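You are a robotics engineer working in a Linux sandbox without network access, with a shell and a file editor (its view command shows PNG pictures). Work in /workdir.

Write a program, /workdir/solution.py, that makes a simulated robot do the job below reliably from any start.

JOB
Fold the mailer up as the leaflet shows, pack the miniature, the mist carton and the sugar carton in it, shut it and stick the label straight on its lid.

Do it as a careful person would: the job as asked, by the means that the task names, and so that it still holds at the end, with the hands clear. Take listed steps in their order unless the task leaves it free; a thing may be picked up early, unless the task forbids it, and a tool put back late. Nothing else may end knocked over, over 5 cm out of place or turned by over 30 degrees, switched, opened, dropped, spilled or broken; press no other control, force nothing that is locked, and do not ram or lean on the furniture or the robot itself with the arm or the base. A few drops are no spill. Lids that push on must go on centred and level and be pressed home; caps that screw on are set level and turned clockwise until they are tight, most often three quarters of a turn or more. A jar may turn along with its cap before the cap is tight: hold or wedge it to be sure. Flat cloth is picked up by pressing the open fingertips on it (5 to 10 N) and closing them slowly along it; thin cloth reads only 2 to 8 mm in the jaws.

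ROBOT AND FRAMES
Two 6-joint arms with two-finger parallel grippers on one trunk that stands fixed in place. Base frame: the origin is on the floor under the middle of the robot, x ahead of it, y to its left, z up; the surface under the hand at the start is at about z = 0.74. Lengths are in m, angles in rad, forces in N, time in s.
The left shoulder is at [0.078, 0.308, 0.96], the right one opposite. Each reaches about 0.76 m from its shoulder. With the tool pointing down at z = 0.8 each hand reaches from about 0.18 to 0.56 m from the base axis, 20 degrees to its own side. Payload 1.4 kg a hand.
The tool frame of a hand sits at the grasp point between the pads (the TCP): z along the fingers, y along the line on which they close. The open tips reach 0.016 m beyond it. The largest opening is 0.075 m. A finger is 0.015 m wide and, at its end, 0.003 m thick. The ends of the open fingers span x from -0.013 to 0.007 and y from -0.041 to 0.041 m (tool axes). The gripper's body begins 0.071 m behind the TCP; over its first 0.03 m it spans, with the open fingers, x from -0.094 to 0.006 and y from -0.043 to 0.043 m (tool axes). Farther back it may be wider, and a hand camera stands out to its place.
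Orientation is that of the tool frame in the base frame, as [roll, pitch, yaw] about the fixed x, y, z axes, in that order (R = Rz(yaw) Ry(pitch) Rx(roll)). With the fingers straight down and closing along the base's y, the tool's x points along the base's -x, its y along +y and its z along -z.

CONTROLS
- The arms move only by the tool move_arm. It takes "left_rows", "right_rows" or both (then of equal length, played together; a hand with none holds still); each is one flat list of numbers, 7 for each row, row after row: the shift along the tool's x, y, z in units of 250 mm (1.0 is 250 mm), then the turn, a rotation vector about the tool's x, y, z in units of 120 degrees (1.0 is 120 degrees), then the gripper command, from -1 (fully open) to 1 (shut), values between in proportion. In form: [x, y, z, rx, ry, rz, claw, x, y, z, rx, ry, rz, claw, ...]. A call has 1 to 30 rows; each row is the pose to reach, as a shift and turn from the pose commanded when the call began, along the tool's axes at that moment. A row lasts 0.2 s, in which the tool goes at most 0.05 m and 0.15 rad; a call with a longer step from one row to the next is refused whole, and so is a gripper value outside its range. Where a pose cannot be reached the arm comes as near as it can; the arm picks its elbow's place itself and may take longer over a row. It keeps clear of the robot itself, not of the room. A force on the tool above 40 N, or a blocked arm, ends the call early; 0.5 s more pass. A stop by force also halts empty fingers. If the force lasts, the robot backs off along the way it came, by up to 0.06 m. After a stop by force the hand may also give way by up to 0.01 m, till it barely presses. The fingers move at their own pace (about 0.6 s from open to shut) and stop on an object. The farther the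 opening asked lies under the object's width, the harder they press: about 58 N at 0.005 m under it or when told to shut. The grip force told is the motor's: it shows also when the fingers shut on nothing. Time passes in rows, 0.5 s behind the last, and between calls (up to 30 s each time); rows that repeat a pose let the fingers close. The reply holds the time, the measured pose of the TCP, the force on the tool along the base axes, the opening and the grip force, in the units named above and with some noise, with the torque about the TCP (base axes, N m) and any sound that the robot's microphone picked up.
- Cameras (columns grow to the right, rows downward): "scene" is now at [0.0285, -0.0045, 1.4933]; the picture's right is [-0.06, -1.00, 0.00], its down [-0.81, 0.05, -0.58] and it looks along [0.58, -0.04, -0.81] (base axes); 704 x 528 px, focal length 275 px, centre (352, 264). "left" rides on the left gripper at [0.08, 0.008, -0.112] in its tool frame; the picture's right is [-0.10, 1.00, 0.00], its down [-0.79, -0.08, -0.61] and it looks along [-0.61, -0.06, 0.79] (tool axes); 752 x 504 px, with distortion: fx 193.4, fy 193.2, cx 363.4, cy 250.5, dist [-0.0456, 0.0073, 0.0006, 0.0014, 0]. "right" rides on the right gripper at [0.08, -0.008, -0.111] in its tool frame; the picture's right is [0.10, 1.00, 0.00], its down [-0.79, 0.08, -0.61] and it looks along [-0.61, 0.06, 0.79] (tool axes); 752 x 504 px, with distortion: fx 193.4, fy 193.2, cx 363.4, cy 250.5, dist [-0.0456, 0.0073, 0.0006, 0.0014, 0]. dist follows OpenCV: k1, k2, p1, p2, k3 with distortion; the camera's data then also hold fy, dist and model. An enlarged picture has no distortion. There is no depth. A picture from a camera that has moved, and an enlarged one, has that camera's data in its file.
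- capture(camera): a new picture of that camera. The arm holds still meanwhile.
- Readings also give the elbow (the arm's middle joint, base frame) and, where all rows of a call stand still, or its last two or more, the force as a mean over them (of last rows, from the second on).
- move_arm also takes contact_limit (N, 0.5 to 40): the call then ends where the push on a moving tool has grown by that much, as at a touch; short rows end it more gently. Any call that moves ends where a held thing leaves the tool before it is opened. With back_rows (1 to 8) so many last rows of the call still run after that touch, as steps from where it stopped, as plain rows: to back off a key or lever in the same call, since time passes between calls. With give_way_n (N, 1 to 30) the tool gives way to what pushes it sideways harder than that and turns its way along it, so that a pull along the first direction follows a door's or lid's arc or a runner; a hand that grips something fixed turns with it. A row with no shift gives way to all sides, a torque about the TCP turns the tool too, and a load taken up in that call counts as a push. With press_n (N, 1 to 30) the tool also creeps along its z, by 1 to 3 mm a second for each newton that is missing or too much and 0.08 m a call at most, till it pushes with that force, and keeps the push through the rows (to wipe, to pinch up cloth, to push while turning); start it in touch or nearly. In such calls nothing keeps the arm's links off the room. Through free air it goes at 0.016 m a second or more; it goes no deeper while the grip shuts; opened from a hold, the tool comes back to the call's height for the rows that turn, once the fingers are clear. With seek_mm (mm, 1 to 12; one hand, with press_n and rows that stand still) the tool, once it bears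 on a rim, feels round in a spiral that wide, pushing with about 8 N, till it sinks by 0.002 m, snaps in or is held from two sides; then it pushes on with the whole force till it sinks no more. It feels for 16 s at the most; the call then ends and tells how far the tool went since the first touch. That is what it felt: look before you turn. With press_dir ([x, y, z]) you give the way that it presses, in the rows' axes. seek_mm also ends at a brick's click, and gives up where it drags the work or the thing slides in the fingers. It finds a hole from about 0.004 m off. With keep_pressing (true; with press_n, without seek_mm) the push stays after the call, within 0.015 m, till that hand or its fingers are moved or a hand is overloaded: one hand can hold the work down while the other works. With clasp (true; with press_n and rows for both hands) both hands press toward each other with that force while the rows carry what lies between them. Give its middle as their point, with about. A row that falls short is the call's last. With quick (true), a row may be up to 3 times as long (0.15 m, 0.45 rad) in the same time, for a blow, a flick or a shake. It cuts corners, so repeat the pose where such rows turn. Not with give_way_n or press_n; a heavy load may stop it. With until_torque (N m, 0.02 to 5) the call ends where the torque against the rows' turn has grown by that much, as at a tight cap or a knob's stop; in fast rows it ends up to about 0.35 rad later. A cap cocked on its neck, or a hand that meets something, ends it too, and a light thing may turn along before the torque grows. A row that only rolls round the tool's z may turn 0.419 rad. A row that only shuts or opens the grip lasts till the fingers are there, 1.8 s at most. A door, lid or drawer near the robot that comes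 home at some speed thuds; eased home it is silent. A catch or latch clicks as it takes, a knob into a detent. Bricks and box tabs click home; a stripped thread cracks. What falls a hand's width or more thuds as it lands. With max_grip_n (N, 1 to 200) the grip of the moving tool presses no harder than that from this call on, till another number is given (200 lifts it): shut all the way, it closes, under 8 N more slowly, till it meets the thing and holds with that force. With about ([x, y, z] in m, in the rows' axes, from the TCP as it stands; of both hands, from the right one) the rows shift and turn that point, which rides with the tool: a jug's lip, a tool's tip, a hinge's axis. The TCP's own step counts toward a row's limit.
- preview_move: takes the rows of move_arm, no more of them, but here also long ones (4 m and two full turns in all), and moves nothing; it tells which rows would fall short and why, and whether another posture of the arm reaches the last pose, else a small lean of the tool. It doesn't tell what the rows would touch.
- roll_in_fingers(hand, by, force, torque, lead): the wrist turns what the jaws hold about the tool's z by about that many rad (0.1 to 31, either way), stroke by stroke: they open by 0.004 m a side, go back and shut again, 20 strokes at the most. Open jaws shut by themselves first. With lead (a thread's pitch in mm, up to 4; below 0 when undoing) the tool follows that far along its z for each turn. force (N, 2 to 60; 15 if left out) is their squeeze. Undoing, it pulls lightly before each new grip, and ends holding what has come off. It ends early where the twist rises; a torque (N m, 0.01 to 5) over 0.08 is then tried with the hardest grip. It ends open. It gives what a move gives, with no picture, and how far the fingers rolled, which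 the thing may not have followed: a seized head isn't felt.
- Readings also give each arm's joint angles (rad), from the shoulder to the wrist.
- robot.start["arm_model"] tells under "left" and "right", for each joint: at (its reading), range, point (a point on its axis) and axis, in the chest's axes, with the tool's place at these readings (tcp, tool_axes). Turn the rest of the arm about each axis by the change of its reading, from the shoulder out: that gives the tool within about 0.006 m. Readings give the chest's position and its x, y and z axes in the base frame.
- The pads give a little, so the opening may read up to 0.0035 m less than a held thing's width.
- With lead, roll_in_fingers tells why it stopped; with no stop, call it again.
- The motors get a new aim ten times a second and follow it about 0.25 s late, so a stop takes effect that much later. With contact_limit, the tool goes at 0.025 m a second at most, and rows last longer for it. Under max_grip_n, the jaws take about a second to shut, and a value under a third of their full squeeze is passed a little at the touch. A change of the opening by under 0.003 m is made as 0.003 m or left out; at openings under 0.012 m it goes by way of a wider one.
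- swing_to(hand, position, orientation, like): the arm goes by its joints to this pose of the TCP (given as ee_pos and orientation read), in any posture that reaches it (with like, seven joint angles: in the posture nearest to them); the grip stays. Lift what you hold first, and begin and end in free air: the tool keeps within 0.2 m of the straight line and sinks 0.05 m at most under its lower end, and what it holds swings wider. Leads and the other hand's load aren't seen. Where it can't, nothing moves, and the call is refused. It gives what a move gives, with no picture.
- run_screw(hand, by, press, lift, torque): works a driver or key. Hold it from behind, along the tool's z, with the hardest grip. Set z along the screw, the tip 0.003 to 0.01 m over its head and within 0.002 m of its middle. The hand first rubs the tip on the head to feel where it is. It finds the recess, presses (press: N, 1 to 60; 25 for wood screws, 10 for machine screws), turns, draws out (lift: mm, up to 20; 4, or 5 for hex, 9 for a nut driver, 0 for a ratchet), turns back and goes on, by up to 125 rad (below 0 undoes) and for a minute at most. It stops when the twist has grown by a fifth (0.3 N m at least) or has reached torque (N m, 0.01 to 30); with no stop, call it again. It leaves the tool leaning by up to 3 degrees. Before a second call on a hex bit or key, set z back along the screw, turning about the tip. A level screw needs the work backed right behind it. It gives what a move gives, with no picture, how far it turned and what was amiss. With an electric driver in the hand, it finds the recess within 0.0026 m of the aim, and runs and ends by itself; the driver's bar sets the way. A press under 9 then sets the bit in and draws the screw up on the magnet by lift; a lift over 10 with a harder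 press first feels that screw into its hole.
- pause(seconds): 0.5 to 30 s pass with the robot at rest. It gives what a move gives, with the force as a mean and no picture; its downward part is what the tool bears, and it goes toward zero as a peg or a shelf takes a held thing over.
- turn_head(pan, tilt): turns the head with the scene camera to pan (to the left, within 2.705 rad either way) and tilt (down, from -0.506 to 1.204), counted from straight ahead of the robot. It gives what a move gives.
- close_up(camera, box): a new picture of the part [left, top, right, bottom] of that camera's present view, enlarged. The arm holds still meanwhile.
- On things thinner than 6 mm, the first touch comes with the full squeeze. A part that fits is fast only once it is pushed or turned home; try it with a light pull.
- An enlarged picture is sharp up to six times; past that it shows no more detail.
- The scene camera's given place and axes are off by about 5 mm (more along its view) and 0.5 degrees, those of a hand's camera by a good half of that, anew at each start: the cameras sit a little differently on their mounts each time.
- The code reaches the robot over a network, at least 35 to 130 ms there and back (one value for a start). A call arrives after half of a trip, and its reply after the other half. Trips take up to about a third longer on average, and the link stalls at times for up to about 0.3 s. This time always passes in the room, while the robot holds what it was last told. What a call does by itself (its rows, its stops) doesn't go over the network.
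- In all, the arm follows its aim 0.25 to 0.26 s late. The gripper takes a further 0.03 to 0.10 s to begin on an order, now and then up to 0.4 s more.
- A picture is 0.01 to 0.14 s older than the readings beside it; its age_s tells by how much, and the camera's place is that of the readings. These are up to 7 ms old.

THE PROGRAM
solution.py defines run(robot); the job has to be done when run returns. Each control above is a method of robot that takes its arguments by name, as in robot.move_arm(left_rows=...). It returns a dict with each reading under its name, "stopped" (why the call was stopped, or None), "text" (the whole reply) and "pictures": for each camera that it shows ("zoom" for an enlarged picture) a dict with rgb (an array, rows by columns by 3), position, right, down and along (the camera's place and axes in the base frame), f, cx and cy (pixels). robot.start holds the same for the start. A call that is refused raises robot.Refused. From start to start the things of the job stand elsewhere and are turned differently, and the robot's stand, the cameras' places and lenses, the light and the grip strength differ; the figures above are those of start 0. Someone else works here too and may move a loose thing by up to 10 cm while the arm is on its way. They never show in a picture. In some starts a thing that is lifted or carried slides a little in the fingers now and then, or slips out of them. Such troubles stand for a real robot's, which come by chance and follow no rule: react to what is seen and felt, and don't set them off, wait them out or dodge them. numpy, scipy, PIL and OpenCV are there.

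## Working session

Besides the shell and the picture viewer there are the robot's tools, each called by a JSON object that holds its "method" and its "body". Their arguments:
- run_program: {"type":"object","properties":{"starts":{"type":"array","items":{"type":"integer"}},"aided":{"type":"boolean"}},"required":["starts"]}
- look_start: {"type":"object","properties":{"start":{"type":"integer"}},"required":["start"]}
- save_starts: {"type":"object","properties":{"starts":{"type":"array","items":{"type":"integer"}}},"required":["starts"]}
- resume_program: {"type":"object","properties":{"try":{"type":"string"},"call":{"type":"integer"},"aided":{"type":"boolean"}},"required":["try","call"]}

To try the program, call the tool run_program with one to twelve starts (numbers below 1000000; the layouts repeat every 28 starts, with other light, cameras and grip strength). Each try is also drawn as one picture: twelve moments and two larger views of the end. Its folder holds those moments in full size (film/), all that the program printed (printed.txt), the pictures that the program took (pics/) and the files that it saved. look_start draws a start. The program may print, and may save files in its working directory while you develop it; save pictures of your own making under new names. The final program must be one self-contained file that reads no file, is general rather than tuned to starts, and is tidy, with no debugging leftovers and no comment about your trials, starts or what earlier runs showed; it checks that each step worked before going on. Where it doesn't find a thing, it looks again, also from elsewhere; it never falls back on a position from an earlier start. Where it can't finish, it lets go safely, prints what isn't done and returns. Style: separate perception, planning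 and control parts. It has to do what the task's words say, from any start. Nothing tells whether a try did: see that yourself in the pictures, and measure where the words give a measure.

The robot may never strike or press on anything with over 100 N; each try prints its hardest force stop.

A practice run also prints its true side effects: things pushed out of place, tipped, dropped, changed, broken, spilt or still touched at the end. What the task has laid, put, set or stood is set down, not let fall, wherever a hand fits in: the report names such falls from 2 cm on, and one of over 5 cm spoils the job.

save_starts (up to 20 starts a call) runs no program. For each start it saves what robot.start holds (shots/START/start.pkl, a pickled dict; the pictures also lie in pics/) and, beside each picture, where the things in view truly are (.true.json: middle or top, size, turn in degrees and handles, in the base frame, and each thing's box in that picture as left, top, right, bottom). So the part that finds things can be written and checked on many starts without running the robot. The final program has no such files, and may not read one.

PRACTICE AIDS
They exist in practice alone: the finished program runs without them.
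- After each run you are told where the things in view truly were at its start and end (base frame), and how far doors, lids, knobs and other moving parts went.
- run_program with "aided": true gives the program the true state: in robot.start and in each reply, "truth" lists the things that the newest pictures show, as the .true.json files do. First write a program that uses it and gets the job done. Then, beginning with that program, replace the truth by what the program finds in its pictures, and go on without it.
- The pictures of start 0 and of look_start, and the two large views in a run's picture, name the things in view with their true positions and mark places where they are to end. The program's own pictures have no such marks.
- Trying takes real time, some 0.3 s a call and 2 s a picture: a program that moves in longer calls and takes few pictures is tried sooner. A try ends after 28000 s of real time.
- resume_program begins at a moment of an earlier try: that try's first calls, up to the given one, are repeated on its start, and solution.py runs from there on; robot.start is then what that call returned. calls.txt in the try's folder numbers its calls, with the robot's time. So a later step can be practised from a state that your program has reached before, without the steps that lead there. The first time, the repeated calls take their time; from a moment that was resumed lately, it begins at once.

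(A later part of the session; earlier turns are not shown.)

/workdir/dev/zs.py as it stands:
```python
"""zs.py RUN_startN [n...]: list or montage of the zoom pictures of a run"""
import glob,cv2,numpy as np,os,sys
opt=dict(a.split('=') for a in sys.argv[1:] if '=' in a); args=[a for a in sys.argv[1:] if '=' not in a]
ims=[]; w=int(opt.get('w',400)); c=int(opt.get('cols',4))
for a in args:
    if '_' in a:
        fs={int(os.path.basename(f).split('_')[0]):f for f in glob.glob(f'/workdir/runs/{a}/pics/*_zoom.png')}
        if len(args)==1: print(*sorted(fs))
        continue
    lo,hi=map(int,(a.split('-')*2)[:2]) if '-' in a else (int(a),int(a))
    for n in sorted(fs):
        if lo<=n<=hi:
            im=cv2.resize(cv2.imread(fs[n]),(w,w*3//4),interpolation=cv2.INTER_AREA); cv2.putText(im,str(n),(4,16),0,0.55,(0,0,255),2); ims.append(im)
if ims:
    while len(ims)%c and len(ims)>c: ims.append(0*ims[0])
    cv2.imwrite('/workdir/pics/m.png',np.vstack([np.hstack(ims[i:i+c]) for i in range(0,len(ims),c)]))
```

```bash
cd /workdir; cat src/40_fold.py
```

```text
# ----------------------------------------------------------------------------------------------
# Control: the motions of folding
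# ----------------------------------------------------------------------------------------------

RAISED = 22.   # from this angle on, a finger surely gets under a panel
ATTEMPTS = 4


def lift_edge(hand, panel, ear):
    """Bend a flat ear up a little by the friction of a fingertip on its edge, so that a finger gets under it; gives its angle."""
    start, ear = panel.at(0, -0.4, press=0, clear=7), ear + hand.side
    for squeeze in (7., 8.5, 8.5):
        if hand.job.box.angles[ear] >= RAISED:
            break
        hand.reach(start.shifted(0.025 * UP))
        hand.feel(start)
        edge = [panel.at(0, -0.4, force, 0) for force in (0, 1, squeeze)]
        hand.go(start, *(aim.pushing(aim.push - 2 * UP) for aim in edge), speed=0.02)
        hand.job.note('edge', hand)
        hand.follow([panel.at(angle, -0.4, squeeze) for angle in steps(0, 36, 9)], 5, speed=0.02)
        hand.job.note('lifted', hand)
        slipped = np.linalg.norm(hand.lag[:2]) > 0.015
        hand.go(panel.at(36, -0.4, press=0), panel.at(36, 0, press=0, clear=25), speed=0.04)
        if not slipped:
            break
        hand.job.observe([ear])
    return hand.job.box.angles[ear]


def swing_over(hand, panel, first, last, most):
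    """Get a finger behind a panel that stands at an angle, swing it over its crease and let it spring back."""
    depth = panel.depth(first)
    hand.reach(panel.at(first, depth, press=0, clear=15, up=12))
    hand.go(panel.at(first, depth, press=0, clear=15), speed=0.06)
    hand.settle()
    hand.go(panel.at(first, depth, press=0), panel.at(first, depth, 3), speed=0.04)
    hand.job.note('behind', hand)
    hand.follow([panel.at(angle, np.interp(angle, (first, first + 40), (depth, 14)), np.interp(angle, (20, 60), (3, 0)))
                 for angle in steps(first, last, 12)], most)
    hand.job.note('over', hand)
    hand.wait(6)
    hand.go(*(panel.at(angle, 14, press=0) for angle in steps(last, 70, 12)), speed=0.08)
    hand.go(hand.aim.shifted((10 * panel.way + 45 * UP) / 1000))
    hand.park()


def fold_back_ear(hand, holder):
    holder.press(fingertip((35, 76), (20, 0)), 22)
    angle = lift_edge(hand, BACK_EAR_EDGE, 'back ear')
    swing_over(hand, BACK_EAR, max(angle - 12, 12), 165, 6)
    holder.lift_off()


def tilt_front_wall(hand):
    """Raise the wall a little by its ear."""
    width = np.interp(lift_edge(hand, FRONT_EAR_EDGE, 'front ear'), (25, 45), (30, 50))
    hand.job.note('ear set', hand)
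    hand.reach(under_front_ear(150, 30, width))
    hand.feel(under_front_ear(150, 1.1, width))
    hand.go(under_front_ear(142, 3.3, width), under_front_ear(120, 4, width), speed=0.04)
    hand.job.note('under', hand)
    if np.linalg.norm(hand.lag) > 0.009:
        raise Trouble('the finger does not get under the ear')
    clamp = pose(on('front earR', (108, -80, 1.5), **{'front earR': 35}), (55, 0))
    hand.go(clamp.opened(12), clamp, clamp, speed=0.05)
    hand.go(*(clamp.carried(turning('front', 0, a)) for a in steps(0, 33, 6)), speed=0.05)
    hand.job.note('33', hand)
    hand.wait(3)
    loose = clamp.carried(turning('front', 0, 15)).opened(30)
    hand.go(clamp.carried(turning('front', 0, 15)), loose, loose.shifted(mm(45, 0, 35)), speed=0.08)
    hand.job.note('wall set', hand)


def fold_front_wall(hand, holder):
    holder.press(fingertip((45, 20), (22, 0)), 22)
    angle = hand.job.box.angles['front']
    if angle < RAISED:
        tilt_front_wall(hand)
    holder.go(holder.aim.pushing(-18 * UP))
    swing_over(hand, FRONT_WALL, max(angle - 12, 12), 155, 10)
    holder.lift_off()


def fold_front_ear(hand, holder):
    holder.press(fingertip((140, 0), (5, 0)), 15)
    hand.reach(on_front_ear(0, 44, 55, 85))
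    hand.go(on_front_ear(0, 44, 0, 85))
    hand.go(on_front_ear(0, 10, 0, 87), on_front_ear(20), speed=0.06)
    hand.go(*(on_front_ear(a) for a in steps(20, 162, 10)), speed=0.1)
    hand.job.note('162', hand)
    hand.wait(8)
    hand.go(*(on_front_ear(a) for a in steps(162, 90, 15)), on_front_ear(90, 25), on_front_ear(90, 25, 55))
    hand.park()
    holder.lift_off()


def hold_front_wall(hand):
    hand.hover(on_front_wall(90, 44, y=-50))
    hand.go(on_front_wall(width=44, y=-50))
    hand.go(on_front_wall(width=10), on_front_wall(), on_front_wall(), on_front_wall(down=12), speed=0.05)


def raise_back_wall(hand, angle):
    """Turn the wall up by its ear, in strokes between which it springs back; the hand ends holding it and pressing the mailer down."""
    wall = 0 if angle < 12 else min(angle + 4, 80)
    hand.reach(on_back_ear(wall, 0, 30, 40))
    hand.go(on_back_ear(wall, 0, 30))
    while True:
        turn = 91 - wall if wall > 40 else min(60, 87.4 - wall)
        hand.go(on_back_ear(wall, 0, 12), on_back_ear(wall, 0), on_back_ear(wall, 0), speed=0.05)
        hand.go(*(on_back_ear(wall + a, a) for a in steps(0, turn, 6)), speed=0.08)
        hand.job.note('turned', hand)
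        if wall > 40:
            break
        hand.wait(4)
        rest = 0.6 * (wall + turn - 11)
        hand.go(*(on_back_ear(wall + a, a) for a in steps(turn, rest - wall, 8)), on_back_ear(rest, rest - wall, 14), on_back_ear(rest, 0, 14))
        wall = rest
    hand.go(hand.aim.pushing(-20 * UP), speed=0.04)


def release_ear(hand):
    loose = hand.aim.eased.opened(16)
    hand.go(hand.aim.eased, loose, speed=0.05)
    hand.go(loose.shifted(mm(0, -40, 60)))


def bend_lid_back(hand):
    hand.reach(against_lid(0, 30))
    hand.go(against_lid(0, 4), *(against_lid(a) for a in steps(0, -50, 8)), speed=0.08)
    hand.job.note('lid back', hand)
    hand.wait(3)
    hand.go(*(against_lid(a, 5) for a in steps(-50, -10, 10)), against_lid(0, 25))


def stand_side_up(hand, holder, lift):
    """The holder tips the mailer up so that the fingers get under the side's flat strip. Gives whether they have raised it."""
    job, held, outer = hand.job, holder.aim, 'outer' + hand.side
    hand.reach(under_side(255, 50))
    holder.go(held.eased, held.eased.shifted(lift / 1000 * UP), speed=0.06)
    hand.job.note('raised', holder)
    hand.go(under_side(255, 8))
    hand.go(under_side(215, 8), under_side(212, 30), speed=0.05)
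    holder.go(held.eased, held, speed=0.06)
    job.observe(**{outer: 15})
    if job.box.stands_open or job.back_angle() > 82:
        hand.go(*(behind_side(a) for a in steps(15, 90, 8)), speed=0.08)
        hand.job.note('90', hand)
        if not job.lies_flat(outer):
            return True
        hand.go(*(behind_side(a).eased for a in steps(90, 15, 15)))
    hand.go(under_side(255, 30), under_side(255, 50), speed=0.06)
    job.observe(**{outer: 0})
    return False


def roll_side(hand, holder):
    """Roll the inner wall over the ears, push its foot out and draw it down. Gives whether its tab has clicked."""
    hand.go(*(over_side(a) for a in steps(0, 150, 15)), speed=0.05)
    clicks, hand.rig.brace = hand.clicks, holder.name
    hand.go(inside_side(25, 6, -2), speed=0.03)
    hand.job.note('inside', hand)
    if np.linalg.norm(hand.lag) > 0.028:
        raise Trouble('the side has got away from the fingers')
    hand.job.box = hand.job.box.folded(**{panel + hand.side: 90 for panel in ('outer', 'top', 'inner')})
    for force in (15, 16, 16, 17, 17, 18):
        hand.go(inside_side(25, force, 10 - force), speed=0.03)
        hand.job.note(f'out {force}', hand, holder)
        hand.go(inside_side(22, force, force - 4), speed=0.03)
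        hand.job.note('down', hand, holder)
        hand.go(inside_side(22, 3), speed=0.03)
        if hand.clicks > clicks:
            break
    hand.go(inside_side(22, 0), speed=0.03)
    hand.rig.brace = None
    return hand.clicks > clicks


def leave_side(hand):
    hand.go(astride_side(20, 36, y=-10), speed=0.06)
    hand.go(astride_side(20, 90, y=-25))
    hand.park()


def seat_side(hand):
    """Press a side wall home whose tab has not been heard."""
    hold_by_side(hand)
    hand.lift_off()


def fold_first_side(hand, holder):
    """The back wall stands only while the holder has its ear; it is raised anew if that slips in the jaws."""
    for attempt in range(ATTEMPTS):
        hold_front_wall(hand)
        if attempt:
            release_ear(holder)
        hand.job.observe(front=90)
        raise_back_wall(holder, hand.job.back_angle())
        hand.go(on_front_wall(), on_front_wall(width=40), speed=0.06)
        hand.go(on_front_wall(90, 40))
        hand.job.observe(back=90)
        if not attempt:
            bend_lid_back(hand)
        hand.job.observe(lid=-25)
        if stand_side_up(hand, holder, 42):
            break
    else:
        raise Trouble('the ear slips in the jaws')
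    clicked = roll_side(hand, holder)
    release_ear(holder)
    holder.park()
    leave_side(hand)
    if not clicked:
        seat_side(hand)


def fold_second_side(hand, holder):
    for _ in range(ATTEMPTS):
        holder.hover(astride_side(24, 90, y=-25))
        holder.go(astride_side(24, 36, y=-15))
        holder.go(astride_side(0, 36, y=-15), astride_side(0, 36, y=-15), astride_side(0, 36, -10 * UP, y=-15), speed=0.05, max_grip_n=200)
        if stand_side_up(hand, holder, 35):
            break
        holder.go(holder.aim.eased, speed=0.06)
        leave_side(holder)
    else:
        raise Trouble('the side wall slips in the jaws')
    clicked = roll_side(hand, holder)
    leave_side(hand)
    holder.go(holder.aim.eased, speed=0.06)
    leave_side(holder)
    if not clicked:
        seat_side(hand)


def grip_box(hand):
    hand.hover(on_box_front(30, 45))
    hand.go(on_box_front(30))
    hand.go(on_box_front(10), on_box_front(), on_box_front(), on_box_front(down=10), speed=0.06, max_grip_n=200)
    hand.job.observe()


def release_box(hand):
    hand.go(on_box_front(), on_box_front(24), speed=0.06)
    hand.go(on_box_front(24, 45))


def fold_wing(hand, holder):
    grip_box(holder)
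    lid = hand.job.box.angles['lid']
    start = behind_wing(0, lid, 12, 0)
    hand.reach(start.shifted(mm(45, 0, 40)))
    hand.go(start)
    hand.go(*(behind_wing(a, np.interp(a, (0, 45), (lid, -8))) for a in steps(0, 172, 10)), speed=0.07)
    hand.job.note(172, hand)
    hand.wait(4)
    hand.go(*(behind_wing(a, -12, 4, 0) for a in steps(172, 80, 15)), speed=0.08)
    hand.go(hand.aim.shifted(mm(50, 0, 20)))
    hand.job.box = hand.job.box.folded(**{'wing' + hand.side: 100})
    hand.park()
    release_box(holder)


def fold_flap(hand, holder):
    grip_box(holder)
    lid = hand.job.box.angles['lid']
    hand.reach(on_flap(0, lid, 60, 60, -lid))
    hand.go(on_flap(0, lid, 60, 0, -lid))
    hand.go(on_flap(10, -10, 30), on_flap(10, -10), on_flap(10, -10), speed=0.06)
    hand.go(*(on_flap(a, np.interp(a, (10, 100), (-10, -28))) for a in steps(10, 100, 8)), speed=0.08)
    hand.job.note('folded', hand)
    hand.wait(4)
    hand.go(*(on_flap(a, -22) for a in steps(100, 58, 10)), on_flap(58, -22, 40), on_flap(58, -22, 40, 60))
    hand.job.box = hand.job.box.folded(flap=55)
    hand.park()
    release_box(holder)


def hold_by_side(hand):
    """Hold the box down by the top of its side wall, out of the way of the lid's wing."""
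    for x in (86.5, 83.5, 80.5):
        hand.hover(on_side_top(x, 30))
        hand.go(on_side_top(x, 6), speed=0.06)
        hand.settle()
        hand.go(on_side_top(x, 0, 3), speed=0.04)
        for force in (7, 13, 20):
            hand.go(on_side_top(x, 0, force), speed=0.04)
            hand.job.note(f'side top {force}', hand)
            if hand.lag[2] > 0.014:
                break
        else:
            hand.rig.brace = hand.name
            return
        hand.go(on_side_top(x + 30, 0, force), on_side_top(x + 30), on_side_top(x + 30, 30), speed=0.06)
    raise Trouble('the fingers slip off the side wall')


def shut_lid(hand, holder):
    """Fold the flap in, bring it down behind the front wall with the jaws astride it and the lid, and press the lid home."""
    hold_by_side(holder)
    hand.job.observe()
    lid, flap = hand.job.box.angles['lid'], max(hand.job.box.angles['flap'], 45)
    start = over_flap(lid, flap, 12)
    hand.reach(start.shifted(mm(30, 0, 40)))
    hand.go(start)
    way = [over_flap(max(lid, a), b) for a, b in ((lid, flap), (0, 68), (15, 80), (25, 95), (28, 106)) if b >= flap]
    way += [over_flap(a, 115, width=52) for a in np.linspace(np.clip(lid, 30, 40), 62, 5)]
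    hand.follow(way, 4)
    hand.job.note('tucked', hand)
    if np.linalg.norm(hand.lag) > 0.018:
        raise Trouble('the flap does not go in')
    hand.go(on_lid(63, 22, 54, 5, 2.5), speed=0.04)
    hand.job.note('astride', hand)
    hand.go(on_lid(64, 12, 57, 6), on_lid(67, 5, 66, 6), speed=0.04)
    hand.job.note('67', hand)
    holder.lift_off()
    holder.go(on_side_top(120, 30), speed=0.06)
    hand.follow([on_lid(lid, 5, 68, 7) for lid in (76, 83, 90)], 5)
    hand.go(on_lid(90, 5, 68, 12), on_lid(90, 5, 68, 18), speed=0.04)
    hand.job.note('home', hand)
    hand.lift_off()


def move_by_wall(job, target):
    """Take the open box by its front wall and draw it toward another place."""
    def reaches():
        path = slide_path(job.box, target, job.table)
        return path, [stroke_length(hand.arm.model, on_box_front().of(hand.name), path, job.table) for hand in job.hands]

    index = int(np.argmax(reaches()[1]))
    hand = job.hands[index]
    grip_box(hand)
    path, lengths = reaches()
    count = max(int(lengths[index]), 1)
    hand.within(Frame()).go(*(on_box_front(down=1).of(hand.name).carried(path[k]) for k in range(count)), speed=0.06)
    job.box = Mailer(path[count - 1], job.box.angles)
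    job.note(f'drawn {count}/{len(path.p)} to {job.box.frame.p[:2].round(3)} {job.box.frame.yaw:.0f}')
    release_box(hand)


def slide(job, target):
    """Drag the mailer toward another place with both hands pressing on it."""
    here, path = job.box.frame, sure_part(job.box, slide_path(job.box, target, job.table), job.table)
    obstacles = {hand: job.obstacles(hand) for hand in HANDS}
    found = slide_grip(obstacles, touches(job.box, False), path) or slide_grip(obstacles, touches(job.box, True), path)
    if found is None:
        raise Trouble('the hands cannot get at the mailer to move it')
    grip, count = found
    for hand in job.hands:
        hand.hover(grip[hand.name].of(hand.name).shifted(0.02 * UP))
    if np.linalg.norm(job.box.frame.p - here.p) < 0.008:
        plans = {}
        for hand, touch in grip.items():
            aims = [touch.carried(path[k]) for k in range(count)]
            drags = [DRAG * (b.tips - a.tips) / max(np.linalg.norm(b.tips - a.tips), 0.003) for a, b in zip(aims, aims[1:])]
            plans[hand] = [aims[0].shifted(0.006 * UP), aims[0], aims[0].pushing(-WEIGHT * UP), aims[0].pushing(drags[0] - WEIGHT * UP)]
            plans[hand] += [aim.pushing(drag - WEIGHT * UP) for aim, drag in zip(aims[1:], drags)]
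        job.rig.move(0.04, **{hand: plan[:3] for hand, plan in plans.items()})
        job.rig.move(0.025, **{hand: plan[3:] for hand, plan in plans.items()})
        arms = job.rig.arms
        for _ in range(2):
            job.rig.move(0.025, **{hand: [arm.aim.pushing(arm.aim.push + np.clip(arm.lacking, -2, 2) * (1, 1, 0))] for hand, arm in arms.items()})
        job.box = Mailer(path[count - 1], job.box.angles)
        job.rig.move(0.06, **{hand: [arm.aim.pushing(-WEIGHT * UP), arm.aim.eased, arm.aim.eased.shifted(0.025 * UP)] for hand, arm in arms.items()})
        job.note(f'slid {count}/{len(path.p)} to {job.box.frame.p[:2].round(3)} {job.box.frame.yaw:.0f}')
```

```bash
cd /workdir; cat src/22_plan.py
```

```text
# ----------------------------------------------------------------------------------------------
# Planning: routes for the hands, places for the mailer and the cartons
# ----------------------------------------------------------------------------------------------

# The balls round a hand that the robot keeps off itself: middle and radius (mm), and whether they move with a finger.
HAND_BALLS = np.array([(1, 0, 6, 28, 1), (-5, 8, -34, 33, 1), (2, 20, -61, 26, 1), (-83, 13, -63, 34, 1),
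                       (-88, 49, -78, 16, 0), (-9, 26, -66, 33, 0), (91, 0, -123, 31, 0), (-46, 0, -185, 44, 0)])
HEADROOM = 0.015          # between a hand at a carton and the mailer
HANDY = vec(0.36, 0.3, TABLE)   # where the left hand takes a carton most easily
WEIGHT, DRAG = 10., 4.6   # the push of a hand that drags the mailer: down and along, N
STRAY = 0.1               # how far a dragged mailer may get off its path, as a share of the way
PLACES = flat(*np.array(list(product(np.arange(0.34, 0.49, 0.0125), np.arange(-0.16, 0.17, 0.02), range(-130, -55, 10)))).T)


def parked(model):
    return Aim(model.tool(inverse(model.hand, Frame([0.24, 0.52 * SIDE[model.hand], 1.0], DOWN))[0]), OPEN)


def body_room(model, tool, width):
    """How far a hand, as the motors read it, is from where the robot stops it before its platform and the arms' feet."""
    middles = HAND_BALLS[:, :3] / 1000 + np.outer(HAND_BALLS[:, 4], width / 2 * BACK)
    x, y, z = np.moveaxis(tool(np.vstack([middles, middles * (1, -1, 1)])), -1, 0)
    platform = np.hypot(np.maximum(x - 0.145, 0), np.maximum(np.abs(z - 0.826) - 0.025, 0))
    foot = np.hypot(x - 0.078, np.abs(y) - 0.308) - 0.042
    return (np.minimum(platform, foot) - np.tile(HAND_BALLS[:, 3], 2) / 1000).min(-1) - model.shyness


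def ease(model, aim, frames, table):
    """How much room an arm has for an aim given in these frames: 1 is plenty, 0 is none."""
    tool = frames @ aim.frame
    q, room = model.solve(tool)
    rooms = [room / 0.15]
    if table:
        rooms.append((table.clearance(tool(hand_hull(round(aim.width * 500)))).min(-1) - 0.006) / 0.025)
        rooms.append(table.clearance(model.wrist_motor(q, tool)[..., None, :] + 0.034 * BALL).min(-1) / 0.02)
    told = aim.frame
    if aim.push.any():
        usual = flat(0.41, 0., -90.) if frames.p.ndim > 1 else frames
        q = inverse(model.hand, usual @ aim.frame)[0]
        told = usual.inverse() @ forward(model.hand, q + levers(model.hand, q) @ usual.R @ aim.push / STIFFNESS)
        rooms.append(model.solve(frames @ told)[1] / 0.1)
    margin = 0.0003 * np.linalg.norm(aim.push)
    rooms.append((body_room(model, model.foot(model.x).inverse() @ frames @ told, aim.width) - margin) / 0.022)
    return np.minimum(np.min(rooms, 0), 1.)


def thinned(aims):
    """Those of the aims that differ enough from each other."""
    kept, marks = [], np.zeros((0, 12))
    for aim in aims:
        mark = np.r_[aim.frame(0.1 * np.eye(3)).ravel(), 0.003 * aim.push]
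        if np.all(np.abs(marks - mark).max(1) > 0.009):
            kept, marks = kept + [aim], np.vstack([marks, mark])
    return kept


class Demands:
    """The room that a step takes: the hands' aims and the mailer's shape in the mailer's frame, and whether it fetches a carton."""

    def __init__(self, aims, shape, fetches, models, table):
        self.aims, self.shape, self.models, self.table = {hand: thinned(aims[hand]) for hand in HANDS}, shape, models, table
        self.corners, self.fetches = shape.corners, fetches
        low = [aim.frame(np.vstack(hand_pieces(round(aim.width * 500)))) for hand in HANDS for aim in self.aims[hand]]
        points = np.vstack([shape.points, *low])
        self.footprint = np.unique(np.round(points[points[:, 2] < 0.034] * (100, 100, 0)), axis=0) / 100
        self.costs = self.cost(PLACES)

    def cost(self, frames):
        least = np.minimum(self.table.clearance(frames(self.corners)).min(1) / 0.02,
                           self.table.inside(frames(self.shape.outline('floor'))).min(1) / 0.025)
        least = np.minimum(least, 1.)
        for hand in HANDS:
            for aim in self.aims[hand]:
                left = least > -0.5
                if left.any():
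                    least[left] = np.minimum(least[left], ease(self.models[hand], aim, frames[left], self.table))
        askew = ((frames.p[:, 0] - 0.41) / 0.15) ** 2 + ((frames.p[:, 0] - 0.41) / 0.09) ** 6 + (wrap(frames.yaw + 90) / 70) ** 2
        return 6 * (1 - np.maximum(least, -0.5)) ** 3 + 20 * (least < 0) + askew + 6 * self.fetches * np.maximum(frames.p[:, 1], 0)


def plan_places(here, demands, reluctance):
    """A place for the mailer for each of the coming steps: with room to work, and few moves between them."""
    spots = Frame(np.vstack([PLACES.p, [here.p]]), np.concatenate([PLACES.R, [here.R]]))
    ahead = [np.zeros(len(spots.p))]
    for step in demands[::-1]:
        ahead.insert(0, np.r_[step.costs, step.cost(spots[-1:])] + np.minimum(ahead[0], ahead[0].min() + 1.2))
    places = [here]
    for costs in ahead[:-1]:
        way = np.linalg.norm(spots.p - places[-1].p, axis=1) + np.abs(wrap(spots.yaw - places[-1].yaw)) / 400
        places.append(spots[np.argmin(costs + (way > 1e-6) * (reluctance if len(places) == 1 else 1.) + 2 * way)])
    return places[1:]


def slide_path(box, target, table):
    """Frames that take the mailer to a place, clear of what stands on the table and never far over its edge."""
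    shape = Mailer(Frame(), box.angles)
    points = np.vstack([shape.corners, shape.points[::4]])
    middle, turn = shape.points.mean(0) * (1, 1, 0), wrap(target.yaw - box.frame.yaw)
    first, last = box.frame(middle), target(middle)
    share = np.linspace(0, 1, 4 + int(abs(turn) / 6 + np.linalg.norm(last - first) / 0.02))
    wanted = min(STRAY * (np.linalg.norm(last - first) + abs(turn) / 230), 0.045)
    best = (-np.inf, None)
    for bow in [np.zeros(3), *lattice((-0.1, -0.12, 0), (0.1, 0.12, 0), 0.025)]:
        for angle in [turn] + [turn - 360 * np.sign(turn)] * int(abs(turn) > 120):
            x, y, _ = (first + share[:, None] * (last - first) + np.minimum(4 * np.minimum(share, 1 - share), 1)[:, None] * bow).T
            path = flat(x, y, box.frame.yaw + share * angle) @ Frame(-middle)
            clear = table.clearance(path(points)).min(1)
            room = np.minimum(clear, np.minimum(x - table.front, x - 0.25) - 0.04)
            score = np.mean(0.4 * np.minimum(clear, wanted) + np.minimum(room, 0.015) + 3 * np.minimum(room, 0))
            best = max(best, (score - 0.02 * np.linalg.norm(bow) - abs(angle) * 1e-5, path), key=lambda pair: pair[0])
    return best[1]


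def sure_part(box, path, table):
    """As much of a path as the mailer may be dragged unseen without straying into something."""
    points = path(Mailer(Frame(), box.angles).points)
    way = np.cumsum(np.r_[0, np.linalg.norm(np.diff(points, axis=0), axis=-1).max(1)])
    return path[:np.argmin(np.r_[(way < 0.1) | (table.clearance(points).min(1) > STRAY * way), False])]


def stroke_length(model, aim, path, table):
    """For how many frames of a path a hand can keep an aim; the fraction added tells the room that it has to spare."""
    room = np.min([ease(model, aim, path, table), ease(model, aim.shifted(0.025 * UP), path, table),
                   body_room(model, model.foot(model.x).inverse() @ path @ aim.frame, aim.width) / 0.04,
                   table.inside(path(aim.tips[None]))[:, 0] / 0.04], 0)
    count = np.argmin(np.r_[room > np.clip(room[0] - 0.1, 0.25, 0.55), False])
    return count + 0.45 * room[:max(count, 1)].min()


def slide_grip(obstacles, touches, path):
    """An aim for each hand, in the mailer's frame, with which they can drag it farthest, and how far that is; or None."""
    options, models = {hand: [] for hand in HANDS}, {hand: obstacles[hand].model for hand in HANDS}
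    for hand in HANDS:
        for aim in (touch.of(hand) for touch in touches):
            length = stroke_length(models[hand], aim, path, obstacles[hand].table)
            if length >= 2 and obstacles[hand].clearance(aim.carried(path[0]).shifted(0.02 * UP)) > 0.011:
                options[hand].append((length, aim))

    def merit(pair):
        (a, left), (b, right) = pair
        return min(int(a), int(b)) + 6 * (min(a % 1, 0.3) + min(b % 1, 0.3)) + 4 * min(np.linalg.norm(left.tips - right.tips), 0.3)

    for (a, left), (b, right) in sorted(product(*options.values()), key=merit, reverse=True):
        grip, count = {'left': left, 'right': right}, min(int(a), int(b))
        if np.linalg.norm(left.tips - right.tips) > 0.13:
            bodies = ([np.vstack(models[hand].parts(models[hand].solve(path[k] @ aim.frame)[0], aim.width))
                       for hand, aim in grip.items()] for k in (0, count // 2, count - 1))
            if all(cKDTree(one).query(two, distance_upper_bound=0.1)[0].min() > 0.05 for one, two in bodies):
                return grip, count
    return None


class Obstacles:
    """What one arm, with what it carries, has to keep clear of."""

    def __init__(self, model, table, points, other_arm, cargo=np.zeros((0, 3))):
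        self.model, self.table, self.cargo = model, table, cargo
        self.things, self.other_arm = cKDTree(points), cKDTree(other_arm)

    def clearance(self, aim):
        q, room = self.model.solve(aim.frame)
        body = np.vstack([*self.model.parts(q, aim.width)[1:], aim.frame(self.cargo)])
        return min(self.things.query(body, distance_upper_bound=0.03)[0].min() - 0.002, self.table.clearance(body).min(),
                   self.other_arm.query(body, distance_upper_bound=0.06)[0].min() - 0.02, body[:, 2].min() - TABLE,
                   body_room(self.model, forward(self.model.hand, q), aim.width) + 0.005, 20 * room)

    def headroom(self, aim):
        """How far all but the fingertips stay from the things on the straight way down to an aim."""
        body = np.vstack(self.model.parts(self.model.solve(aim.frame)[0], aim.width)[1:])
        body = body[body[:, 2] > TABLE + 0.045]
        return min(self.things.query(body + up * UP, distance_upper_bound=0.03)[0].min() for up in np.arange(0, 0.16, 0.02))

    def raised(self, aim, way, height):
        """The straight way out of an aim till the fingertips are that high, as far as the arm reaches."""
        line = [aim]
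        for distance in steps(0, max(0., TABLE + height - aim.tips[2]) / max(way[2], 0.5), 0.025):
            if self.model.solve(aim.shifted(distance * way).frame)[1] < 0.04:
                break
            line.append(aim.shifted(distance * way))
        return line

    def swing(self, first, last):
        """The way between two aims on which the joints turn evenly."""
        a, b = (self.model.solve(aim.frame)[0] for aim in (first, last))
        return [Aim(self.model.tool(a + s * (b - a)), first.width + s * (last.width - first.width))
                for s in steps(0, 1, 0.085 / max(np.abs(b - a).max(), 0.085))]

    def route(self, start, target):
        """Aims that lead from one to another without a touch."""
        ends = [(aim.tips, self.clearance(aim)) for aim in (start, target)]

        def spare(aim):
            return self.clearance(aim) - min(0.022, *(room + 0.25 * np.linalg.norm(aim.tips - tips) - 0.004 for tips, room in ends))

        best = (-0.014, None)
        detours = [[]] + [[Aim(Frame([x, y * SIDE[self.model.hand], z], DOWN), start.width)]
                          for x, y, z in ((0.3, 0.3, 0.93), (0.27, 0.2, 0.97), (0.24, 0.5, 0.97))]
        for detour, height, upright in product(detours, (0, 0.05, 0.09, 0.13, 0.18, 0.24), (True, False)):
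            out, into = (self.raised(aim, UP if upright else -aim.frame.R[:, 2], height) for aim in (start, target))
            stops = [out[-1], *detour, into[-1]]
            path = out[1:] + sum(map(self.swing, stops, stops[1:]), []) + into[-2::-1]
            worst = 0.
            for aim in path:
                worst = min(worst, spare(aim))
                if worst <= best[0]:
                    break
            if worst == 0:
                return path
            best = max(best, (worst, path), key=lambda pair: pair[0])
        if best[1] is None:
            if globals().get('WHY'): WHY(self, start, target)  # DEV
            raise Trouble(f'the {self.model.hand} hand finds no free way')
        return best[1]


def jaw_room(size):
    return min(75., 1000 * size[1] + 24)


def choose_grasp(obstacles, carton, leans=(0, 10, 20, 30, 38)):
    """The carton's frame, turned the way the hand takes it, and the hand's lean; or None."""
    best = (0., None)
    for lean, flip in product(leans, (0, 180)):
        frame = carton.frame @ Frame(R=rz(flip))
        aims = [round_carton(carton.size, lean, jaw_room(carton.size), up) for up in (0, 45)]
        room = min(ease(obstacles.model, aim, frame, obstacles.table) for aim in aims)
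        if room > 0.42 and obstacles.headroom(aims[0].carried(frame)) > HEADROOM:
            room = min(room, 0.6, obstacles.clearance(aims[0].carried(frame).shifted(0.006 * UP)) / 0.004 - 1)
            best = max(best, (room - lean / 300, (frame, lean)), key=lambda pair: pair[0])
    return best[1]


def helpful_shifts(obstacles, carton):
    """Shifts of a carton, the best first: it touches nothing, and it can be taken afterwards or at least lies nearer."""
    table, here = obstacles.table, carton.frame.p
    gap = min(0.006, obstacles.things.query(carton.points)[0].min() - 0.001)
    room = min(0., table.clearance(carton.points).min() - 0.001)
    rated = []
    for length, heading in product((0.04, 0.07, 0.1, 0.15), range(0, 360, 20)):
        shift = length * vec(cos(heading), sin(heading), 0)
        swept = np.vstack([carton.points + s * shift for s in steps(0, 1.1, 0.2)])
        if table.clearance(swept).min() > room and table.inside(here + shift) > 0.03:
            taken = all(choose_grasp(obstacles, Block(Frame(s * shift) @ carton.frame, carton.size)) for s in (1, 0.7))
            merit = 1 - length if taken else np.linalg.norm(HANDY - here) - np.linalg.norm(HANDY - here - shift)
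            if merit > 0.025:
                rated.append((merit + (obstacles.things.query(swept, distance_upper_bound=0.01)[0].min() > gap), shift))
    return [shift for _, shift in sorted(rated, key=lambda pair: -pair[0])]


def choose_drag(obstacles, carton):
    """A hand, its touch on a carton that cannot be taken where it lies, and the shift to give it; or None."""
    def room(hand, touch, shift):
        way = flat(*np.outer((0, 0.3, 0.6, 1), shift[:2]).T, np.zeros(4), 0.)
        near = obstacles[hand]
        least = min(ease(near.model, touch.shifted(up * UP), way, near.table).min() for up in (0, 0.025))
        if least < 0.3 or near.clearance(touch) < 0.01:
            return 0.
        return min(least, *(0.3 * near.headroom(touch.shifted(p)) / HEADROOM for p in np.unique(way.p, axis=0)))

    top = 1000 * carton.frame(carton.size * UP)
    ways = [pose(top, (lean * cos(side), lean * sin(side)), camera) for lean, side, camera in product((15, 35, 55), *[range(0, 360, 45)] * 2)]
    rated = [(room(hand, touch, np.zeros(3)), hand, touch) for touch in ways for hand in HANDS]
    rated = sorted((entry for entry in rated if entry[0] > 0.3), key=lambda entry: -min(entry[0], 0.9))[:40]
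    for shift in helpful_shifts(obstacles['left'], carton) if rated else ():
        behind = 0.2 * carton.size[1] * unit(shift)   # a touch ahead of the middle would tip it over
        for _, hand, touch in rated:
            if room(hand, touch.shifted(-behind), shift) > 0.3:
                return hand, touch.shifted(-behind), shift
    return None


def within_reach(obstacles, carton):
    return bool(choose_grasp(obstacles['left'], carton) or choose_drag(obstacles, carton))


def place_apart(demands, carton):
    """The place at which the mailer leaves the hands most room at a carton."""
    apart = np.linalg.norm(PLACES(demands.shape.points[::8])[..., :2] - carton.frame.p[:2], axis=-1).min(1)
    clear = demands.table.clearance(PLACES(demands.corners)).min(1) > 0.01
    return PLACES[np.argmax(clear + np.minimum(apart, 0.2) - 0.001 * demands.costs)]


def free_spot(obstacles, carton, lean, busy, upright):
    """Where a carton held with that lean can be set down off the busy part of the table, if need be for an upright hand; or None."""
    table, model = obstacles.table, obstacles.model
    spots = flat(*np.array(list(product(np.arange(0.2, 0.66, 0.015), np.arange(0.1, 0.66, 0.015), range(0, 360, 30)))).T)
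    outline = lattice(carton.size * (-0.5, -0.5, 0), carton.size * (0.5, 0.5, 0), 0.025)
    spots = spots[np.minimum(table.inside(spots(outline)) - 0.008, table.clearance(spots(outline)) - 0.03).min(1) > 0]
    for aim in (round_carton(carton.size, angle, jaw_room(carton.size), up) for angle in {lean, 0 if upright else lean} for up in (0, 45)):
        spots = spots[ease(model, aim, spots, table) > 0.6]
    apart = cKDTree(busy[:, :2]).query(spots(outline)[..., :2], distance_upper_bound=0.045)[0].min(1)
    way = np.linalg.norm(spots.p - carton.frame.p, axis=1) + np.abs(wrap(spots.yaw - carton.frame.yaw)) / 2000
    for k in np.argsort(0.04 * way - np.minimum(apart, 0.04))[:600]:
        aim = round_carton(carton.size, lean, jaw_room(carton.size)).carried(spots[k])
        if apart[k] > 0.02 and obstacles.clearance(aim.shifted(0.006 * UP)) > 0.008 and obstacles.headroom(aim) > HEADROOM + 0.012:
            return spots[k]
    return None
```

```bash
cd /workdir; cat runs/105_start412/printed.txt | cut -c1-700; python3 dev/zs.py 105_start412 | tail -8; sed -n 136,175p runs/105_start412/calls.txt | cut -c1-220
```

```text
making room: left hand would fall short: row 2, 3, 4 (row 2: the arm would meet the other arm; short by 0.004 m and 0.0 rad; no clear posture reaches the last pose from here; it does with the tool turned by [-0.192, -0.175, 0.017] rad about the base axes)
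the left back ear: left hand would fall short: row 2, 3, 4, 5, 6, 7, 8, 9 (row 2: the arm would meet the other arm; short by 0.014 m and 0.0 rad; no clear posture reaches the last pose from here; it does with the tool turned by [-0.401, -0.349, 0.017] rad about the base axes)
The job is not finished: left hand would fall short: row 2, 3, 4, 5, 6, 7, 8, 9 (row 2: the arm would meet the other arm; short by 0.014 m and 0.0 rad; no clear posture reaches the last pose from here; it does with the tool turned by [-0.401, -0.349, 0.017] rad about the base axes). Not done: the left back ear, the front wall, the left front ear, the right back ear, the right front ear, the back and left walls, the right wall, packing the miniature, packing the mist carton, packing the sugar carton, the left wing, the right wing, the tuck flap, shutting the lid, the label.
5 6 7 8 9 75 76 77 78 86 121 158 161
136 148.0 s move_arm
137 148.1 s close_up
138 148.3 s preview_move
139 151.8 s move_arm
140 151.9 s close_up
141 152.1 s preview_move
142 154.0 s move_arm
143 154.1 s preview_move
144 160.7 s move_arm
145 160.8 s preview_move
146 167.3 s move_arm
147 167.4 s preview_move
148 168.9 s move_arm
149 169.0 s preview_move
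150 169.7 s move_arm
151 169.8 s preview_move
152 170.5 s move_arm
153 170.6 s preview_move
154 170.6 s preview_move
155 172.4 s move_arm
156 172.4 s preview_move
157 172.5 s preview_move
158 173.2 s move_arm
159 173.3 s preview_move
160 174.2 s move_arm
161 174.3 s preview_move
162 174.3 s preview_move
163 175.1 s move_arm
164 175.2 s preview_move
165 176.1 s move_arm
166 176.2 s preview_move
167 176.2 s preview_move
168 177.1 s move_arm
169 177.1 s preview_move
170 178.1 s move_arm
171 178.2 s preview_move
```

```bash
cd /workdir; cat src/20_poses.py | sed -n 1,221p
```

```text
# ----------------------------------------------------------------------------------------------
# Planning: poses. All are written for the right hand in the mailer's frame (mm, degrees); the
# left hand takes their mirror image.
# ----------------------------------------------------------------------------------------------

class Aim:
    """A tool frame to be reached, the jaws' opening there and the force to put on what it touches."""

    def __init__(self, frame, width, push=(0, 0, 0)):
        self.frame, self.width, self.push = frame, width, np.array(push, float)

    @property
    def tips(self):
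        return self.frame(vec(0, 0, TIP))

    def toward(self, other, s):
        a, b = self.frame, other.frame
        frame = Frame(a.p + s * (b.p - a.p), a.R @ rotv(s * logv(a.R.T @ b.R)))
        return Aim(frame, self.width + s * (other.width - self.width), self.push + s * (other.push - self.push))

    def carried(self, frame):
        return Aim(frame @ self.frame, self.width, frame.R @ self.push)

    def pushing(self, push):
        return Aim(self.frame, self.width, push)

    def shifted(self, shift):
        return Aim(Frame(self.frame.p + shift, self.frame.R), self.width, self.push)

    def tilted(self, degrees):
        """Turned about the x axis through the fingertips."""
        return self.carried(Frame(self.tips, rx(degrees)) @ Frame(-self.tips)).pushing(self.push)

    @property
    def eased(self):
        return Aim(self.frame, self.width)

    def opened(self, width):
        return Aim(self.frame, width / 1000, self.push)

    def of(self, hand):
        """The same for either hand: the left one takes the mirror image."""
        if hand == 'right':
            return self
        flip = vec(-1, 1, 1)
        return Aim(Frame(flip * self.frame.p, flip[:, None] * self.frame.R * vec(1, -1, 1)), self.width, flip * self.push)


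def steps(first, last, step):
    """Values from behind first up to last, about step apart."""
    return np.linspace(first, last, int(np.ceil(abs(last - first) / step)) + 1)[1:]


def pose(at, lean=(0, 0), camera=90, width=0., push=(0, 0, 0), finger=None):
    """Fingertips at a place, pointing down with a lean (inward, backward).

    camera: where the hand's camera stands, from outward (0) over the front (90) to inward (180).
    finger: if given, the place is that of the fingertip which lies this way."""
    z = unit([-np.tan(np.radians(lean[0])), np.tan(np.radians(lean[1])), -1])
    y = unit(np.cross(z, [cos(camera), -sin(camera), 0]))
    R = np.array([np.cross(y, z), y, z]).T
    aside = 0 if finger is None else np.sign(y @ finger) * (width / 2 + 1.5) / 1000
    return Aim(Frame(mm(*at) - R @ vec(0, aside, TIP), R), width / 1000, push)


def on(panel, point, **angles):
    """Where a point of the flat blank gets to when creases are folded."""
    return Mailer(Frame(), angles).place(panel)(mm(*point)) * 1000


def turning(panel, first, last):
    """What carries a thing along with a wall from one angle to another."""
    return Mailer(Frame(), {panel: last}).place(panel) @ Mailer(Frame(), {panel: first}).place(panel).inverse()


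class Sweep:
    """One open finger that takes a flat panel by its edge and swings it over its crease."""

    def __init__(self, crease, way, length, torque, lean, camera, width):
        self.crease, self.way, self.length, self.torque = vec(*crease, 1.5), way, length, torque
        self.lean, self.camera, self.width = lean, camera, width
        self.tilt = abs(vec(*lean, 0) @ way)

    def depth(self, angle):
        """How far the fingertip can overlap the edge at that angle without touching the table."""
        return min(12., (self.length * sin(angle) - 2.2 - 6 * sin(sum(self.lean) - self.tilt)) / cos(self.tilt))

    def at(self, angle, overlap, squeeze=0., press=1., clear=0., up=0.):
        """The fingertip overlaps the edge, squeezes toward the crease (N) and pushes press times what the crease takes."""
        along, across = self.way * cos(angle) + UP * sin(angle), UP * cos(angle) - self.way * sin(angle)
        if angle + self.tilt < 90:
            shaft, face = self.way * sin(self.tilt) + UP * cos(self.tilt), self.way * cos(self.tilt) - UP * sin(self.tilt)
            lever, place = self.length, self.length * along - 1.5 * across - overlap * shaft + 1.5 * face
        else:
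            lever, place = self.length - overlap, (self.length - overlap) * along - 3 * across
        push = press * self.torque / lever * across - squeeze * along
        return pose(self.crease + place + clear * self.way + up * UP, self.lean, self.camera, self.width, push, self.way)


FRONT_EAR_EDGE = Sweep((90, -76), OUT, 42, 50, (8, 0), 90, 40)
BACK_EAR_EDGE = Sweep((90, 76), OUT, 42, 50, (8, 0), 90, 40)
BACK_EAR = Sweep((90, 76), OUT, 42, 50, (28, 0), 90, 30)
FRONT_WALL = Sweep((45, -46.5), -BACK, 66.5, 170, (25, 30), 0, 30)


def under_front_ear(x, z, width):
    return pose((x, -80, z), (55, 0), 90, width, finger=-UP)


def on_front_ear(angle, width=0, up=0, wall=90):
    return pose(on('front earR', (115, -88.5, 1.5), front=wall, **{'front earR': angle}) + up * UP, (0, 0), min(180 - angle, 160), width)


def on_front_wall(z=42, width=0, down=0, y=-46.5):
    return pose((55, y, z), (25, 0), 0, width, -down * UP)


def on_box_front(width=0, up=0, down=0):
    return pose((45 + 0.3 * up, -46.5, 46 + up), (42, 0), 0, width, -down * UP)


def on_back_ear(wall, lean, width=0, up=0, down=0):
    grip = on('back earR', (121, 88.5, 1.5), back=wall, **{'back earR': 90})
    return pose(grip + 13 * vec(0, sin(lean), -cos(lean)) + up * UP, (0, lean), 90, width, -down * UP)


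def against_lid(angle, clear=0):
    return pose(on('flap', (-40, 245, 6 + clear), back=90, lid=angle), (45, 15 - angle / 3), 20, push=(clear == 0) * vec(0, cos(angle), sin(angle)))


def under_side(x, z):
    return pose((x, 5, z), (50, 0))


def behind_side(angle):
    """The inner fingertip behind the side's flat strip, which stands at that angle."""
    lean = np.interp(angle, (30, 90), (50, 30)), np.interp(angle, (0, 90), (0, 15))
    return pose(on('outerR', (205, -5, -2), outerR=angle), lean, 90, np.interp(angle, (45, 90), (0, 58)), vec(-sin(angle), 0, cos(angle)), -OUT)


def over_side(angle):
    """The inner fingertip on the inner wall, rolled over by that angle, the other behind the outer wall."""
    spot = np.interp(angle, (60, 150), (212, 218)), np.interp(angle, (60, 150), (-5, 6)), -1.5
    lean = np.interp(angle, (0, 90, 150), (30, 20, 0)), np.interp(angle, (0, 25), (15, 20))
    width = np.interp(angle, (90, 120, 150), (60, 56, 39))
    push = np.interp(angle, (60, 120), (1.2, 2)) * vec(-cos(angle), 0, -sin(angle))
    return pose(on('innerR', spot, outerR=90, topR=angle / 2, innerR=angle / 2), lean, 90, width, push, -OUT)


def inside_side(z, out, down=0.):
    """One fingertip low on the rolled inner wall, the other clear of the outer one."""
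    return pose((83, 6, z), (-6, 20), 90, 32, out * OUT - down * UP, -OUT)


def astride_side(width, z=14, push=(0, 0, 0), y=-5):
    return pose((90, y, z), (0, 20), 90, width, push)


def behind_wing(angle, lid, clear=0., press=1.):
    """The front fingertip on the wing's outer face; from 100 degrees on, the rear one closes in behind the lid."""
    place = on('wingR', (124, 163, -2 - clear), back=90, lid=lid, wingR=angle)
    width = min(70, 42 * sin(angle) + 2 + np.interp(angle, (100, 140, 170), (20, 3, -1.5))) if angle > 90 else 70
    push = press * (angle < 125) * 1.3 * vec(-sin(angle), -cos(angle), 0)
    return pose(place, (58, 0), 0, width, push, -BACK).tilted(-8)


def on_flap(angle, lid, width=0., clear=0., skew=0.):
    """The jaws round the flap's corner."""
    place = on('flap', (50 + 0.77 * clear, 230 + 0.64 * clear, 1.5), back=90, lid=lid, flap=angle)
    return pose(place, (50, 0), 0, width).tilted(lid + angle + skew)


def on_side_top(x, up=0, down=0):
    return pose((x, -24, 74 + up), (63, 0), 0, 30, -down * UP)


def over_flap(lid, flap, clear=0., width=72):
    """The front fingertip on the flap's outer face, with the push that the two creases take."""
    place = on('flap', (10, 245, -1.5 - clear), back=90, lid=lid, flap=flap)
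    normal = np.interp(flap, (50, 100, 115), (0.5, 3.5, 5.5))
    along = (np.interp(lid, (-20, 20), (0, 150)) - normal * (42 + 90 * cos(flap))) / (90 * sin(flap))
    push = normal * -vec(0, cos(lid + flap), sin(lid + flap)) + along * vec(0, -sin(lid + flap), cos(lid + flap))
    return pose(place, (12, 25), 0, width, push * (clear == 0), -BACK)


def on_lid(lid, lean, width, force, back=0.):
    """The rear fingertip on the lid."""
    place = on('lid', (10, 155, -1), back=90, lid=lid)
    return pose(place, (12, lean), 0, width, back * BACK - force * UP, BACK)


def fingertip(place, lean=(0, 0), camera=90):
    """The shut fingertips on flat card."""
    return pose((*place, 3), lean, camera)


def round_carton(size, lean, width, up=0.):
    """The jaws across a carton, in its frame."""
    return pose((0, 0, max(1000 * size[2] - 10, 6) + up), (lean, 0), 0, width)


def at_label(y, z, tilt, width, skew):
    """The lower fingertip of the right hand, which comes from the label's free end."""
    return pose(vec(0, y, z) + width / 2 * vec(0, cos(tilt), sin(tilt)), (skew, 0), 180, width).tilted(tilt)


def on_shut_lid(x, y, up=0., down=0.):
    return pose((x, y, 70 + up), (35, -15), 0, 0, -down * UP)


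def touches(box, stretched):
    """Ways in which a hand can press on the mailer to drag it: on flat card or on the shut lid. A stretched hand leans more."""
    if box.shut:
        spots, cameras, leans = [(72, 0, 70)], (-40, 0, 40), (25, 40)
    else:
        spots = [(x, y, 3) for x, y in ((-200, 0), (-130, 0), (0, 0), (130, 0), (200, 0), (0, 170), (0, 235), (-110, 165), (110, 165))]
        spots += [(x, -85, 3) for x in (-75, 75) if stretched and box.angles['front'] < 10]
        cameras, leans = range(0, 360, 45), (0, 25, 42) if stretched else (0, 25)
    return [pose(spot, (lean * cos(camera), lean * sin(camera)), camera) for spot, camera, lean in product(spots, cameras, leans)]
```

```bash
cd /workdir; python3 dev/zs.py 105_start412 121 158 161 w=600 cols=3; cat dev/peek.py; cat dev/mk.sh; cat src/00_head.py | sed -n 120,239p
```

```text
def run(robot):
    r = robot.close_up(camera='scene', box=[232, 120, 472, 300])
    print({t['name'].replace('mailer ', ''): round(t['now']) for t in r.get('truth', []) if 'now' in t}, [(t['centre'], t['yaw'], t['tilt']) for t in r.get('truth', []) if t['name'] == 'mailer'])
    for h in ('left', 'right'):
        print(h, *(robot.start.get(h + k) for k in ('_ee_pos', '_orientation', '_contact_force', '_gripper_width', '_joint angles')))
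#!/bin/bash
# usage: mk.sh main.py [state.pkl ...]
cd /workdir; cat src/*.py dev/dbg.py $1 > solution.py; shift
if [ -n "$1" ]; then python3 -c "
import sys
print('\nSTATES =', repr([open(f,'rb').read() for f in sys.argv[1:]]))" "$@" >> solution.py; fi
python3 -m py_compile solution.py
        length = np.linalg.norm(b - a)
        if length >= shortest:
            n = max(1, int(length / step))
            points += [[*(a + (b - a) * (k + .5) / n), 0] for k in range(n)]
            normals += [[(b - a)[1] / length, (a - b)[0] / length, 0]] * n
    return np.array(points), np.array(normals)


# ----------------------------------------------------------------------------------------------
# Arm kinematics
# ----------------------------------------------------------------------------------------------

Q_LO = vec(-2.583, -1.536, 0.035, -1.536, 0.035, -2.059)
Q_HI = vec(3.019, 2.059, 3.054, 1.536, 3.107, 2.059)
UPPER_ARM, FOREARM, FOREARM_BEND, WRIST = 0.264, 0.2522, 0.2402, 0.0738
WRIST_TO_TCP = vec(0.044, 0., 0.1667)
TIP = 0.016
OPEN = 0.075
DOWN = np.diag([-1., 1., -1.])
STIFFNESS = vec(80., 80., 80., 10., 10., 10.)   # N m / rad
BALL = np.r_[np.eye(3), -np.eye(3), list(product((-0.577, 0.577), repeat=3))]


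def shoulder(hand):
    return vec(0.06, 0.3 * SIDE[hand], 0.96)


def chain(hand, q):
    """The tool's frame, and a point on and the direction of each joint's axis."""
    s = SIDE[hand]
    A = rotv([0, 0, -s * q[0]])

    def link(length, angle):
        return length * (A[:, 0] * np.sin(angle) + A[:, 2] * np.cos(angle))

    pitch = q[1] + q[2] + q[3]
    p1 = shoulder(hand) + 0.02 * A[:, 0]
    p2 = p1 + link(UPPER_ARM, q[1])
    p3 = p2 + link(FOREARM, q[1] + q[2] - FOREARM_BEND)
    p4 = p3 + link(WRIST, pitch)
    B = A @ rotv([0, pitch, 0])
    R = B @ rotv([-s * (q[4] - np.pi / 2), 0, 0]) @ rotv([0, 0, -s * q[5]])
    points = np.array([shoulder(hand), p1, p2, p3, p4, p4])
    axes = np.array([-s * A[:, 2], A[:, 1], A[:, 1], A[:, 1], -s * B[:, 0], -s * R[:, 2]])
    return Frame(p4 + R @ WRIST_TO_TCP, R), points, axes


def forward(hand, q):
    return chain(hand, q)[0]


def joint_room(q):
    return np.minimum(q - Q_LO, Q_HI - q).min(-1)


def inverse(hand, tool):
    """Joint angles for a tool frame and the least room to a joint's end (negative: out of reach)."""
    s = SIDE[hand]
    x, y, z = (tool.p - tool.R @ WRIST_TO_TCP - shoulder(hand)).T
    yaw = np.arctan2(y, x)
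    rows = tool.R.T.swapaxes(0, 1)
    ahead, aside = np.cos(yaw) * rows[0] + np.sin(yaw) * rows[1], np.cos(yaw) * rows[1] - np.sin(yaw) * rows[0]
    pitch = np.arctan2(ahead[2], rows[2][2]) % (2 * np.pi)
    r, z = np.hypot(x, y) - 0.02 - WRIST * np.sin(pitch), z - WRIST * np.cos(pitch)
    c = (r * r + z * z - UPPER_ARM ** 2 - FOREARM ** 2) / (2 * UPPER_ARM * FOREARM)
    bend = np.arccos(np.clip(c, -1, 1))
    lift = np.arctan2(r, z) - np.arctan2(FOREARM * np.sin(bend), UPPER_ARM + FOREARM * np.cos(bend))
    elbow = bend + FOREARM_BEND
    q = vec(-s * yaw, lift, elbow, pitch - lift - elbow, np.pi / 2 + s * np.arcsin(np.clip(aside[2], -1, 1)),
            -s * np.arctan2(aside[0], aside[1])).T
    return q, np.minimum(joint_room(q), (UPPER_ARM + FOREARM - np.hypot(r, z)) / 0.15)


def levers(hand, q):
    """How the fingertips move with each joint."""
    tool, points, axes = chain(hand, q)
    return np.cross(axes, tool(vec(0, 0, TIP)) - points)


class ArmModel:
    """Where the tool and its camera truly are, given the joint angles."""

    # Standard deviations of: the arm's foot (shift, turn), five joint zeros, the camera's mount (shift, turn).
    SPREAD = vec(.012, .012, .006, .02, .02, .02, .02, .02, .04, .04, .05, .002, .002, .002, .004, .004, .004)

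    def __init__(self, hand):
        self.hand = hand
        self.x = np.zeros(len(self.SPREAD))
        self.shyness = 0.   # the further distance from the robot's body that refused moves have taught it

    def foot(self, x):
        origin = shoulder(self.hand)
        return Frame(origin).nudged(x) @ Frame(-origin)

    def tool(self, q, x=None):
        x = self.x if x is None else x
        return self.foot(x) @ forward(self.hand, q + np.r_[0, x[6:11]])

    def camera(self, q, mount, x=None):
        x = self.x if x is None else x
        return self.tool(q, x) @ mount.nudged(x[11:])

    def solve(self, tool):
        q, room = inverse(self.hand, self.foot(self.x).inverse() @ tool)
        q = q - np.r_[0, self.x[6:11]]
        return q, np.minimum(room, joint_room(q))

    def wrist_motor(self, q, tool):
        """The middle of the motor that stands out from the wrist."""
        roll = SIDE[self.hand] * (q[..., 5:] + self.x[10])
        return tool.p - tool.R @ WRIST_TO_TCP - 0.085 * (np.cos(roll) * tool.R[..., 0] + np.sin(roll) * tool.R[..., 1])

    def parts(self, q, width):
        """The arm's links and the pieces of its hand, each as points round a convex body."""
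        tool, joints, _ = chain(self.hand, q + np.r_[0, self.x[6:11]])
        ends = [*joints[1:5], self.wrist_motor(q, tool)]
        links = [(np.linspace(a, b, 8)[:, None] + radius * BALL).reshape(-1, 3)
                 for a, b, radius in zip(ends, ends[1:], (0.04, 0.033, 0.03, 0.03))]
        foot = self.foot(self.x)
        return [foot(link) for link in links] + [foot(tool(piece)) for piece in hand_pieces(round(width * 500))]
```

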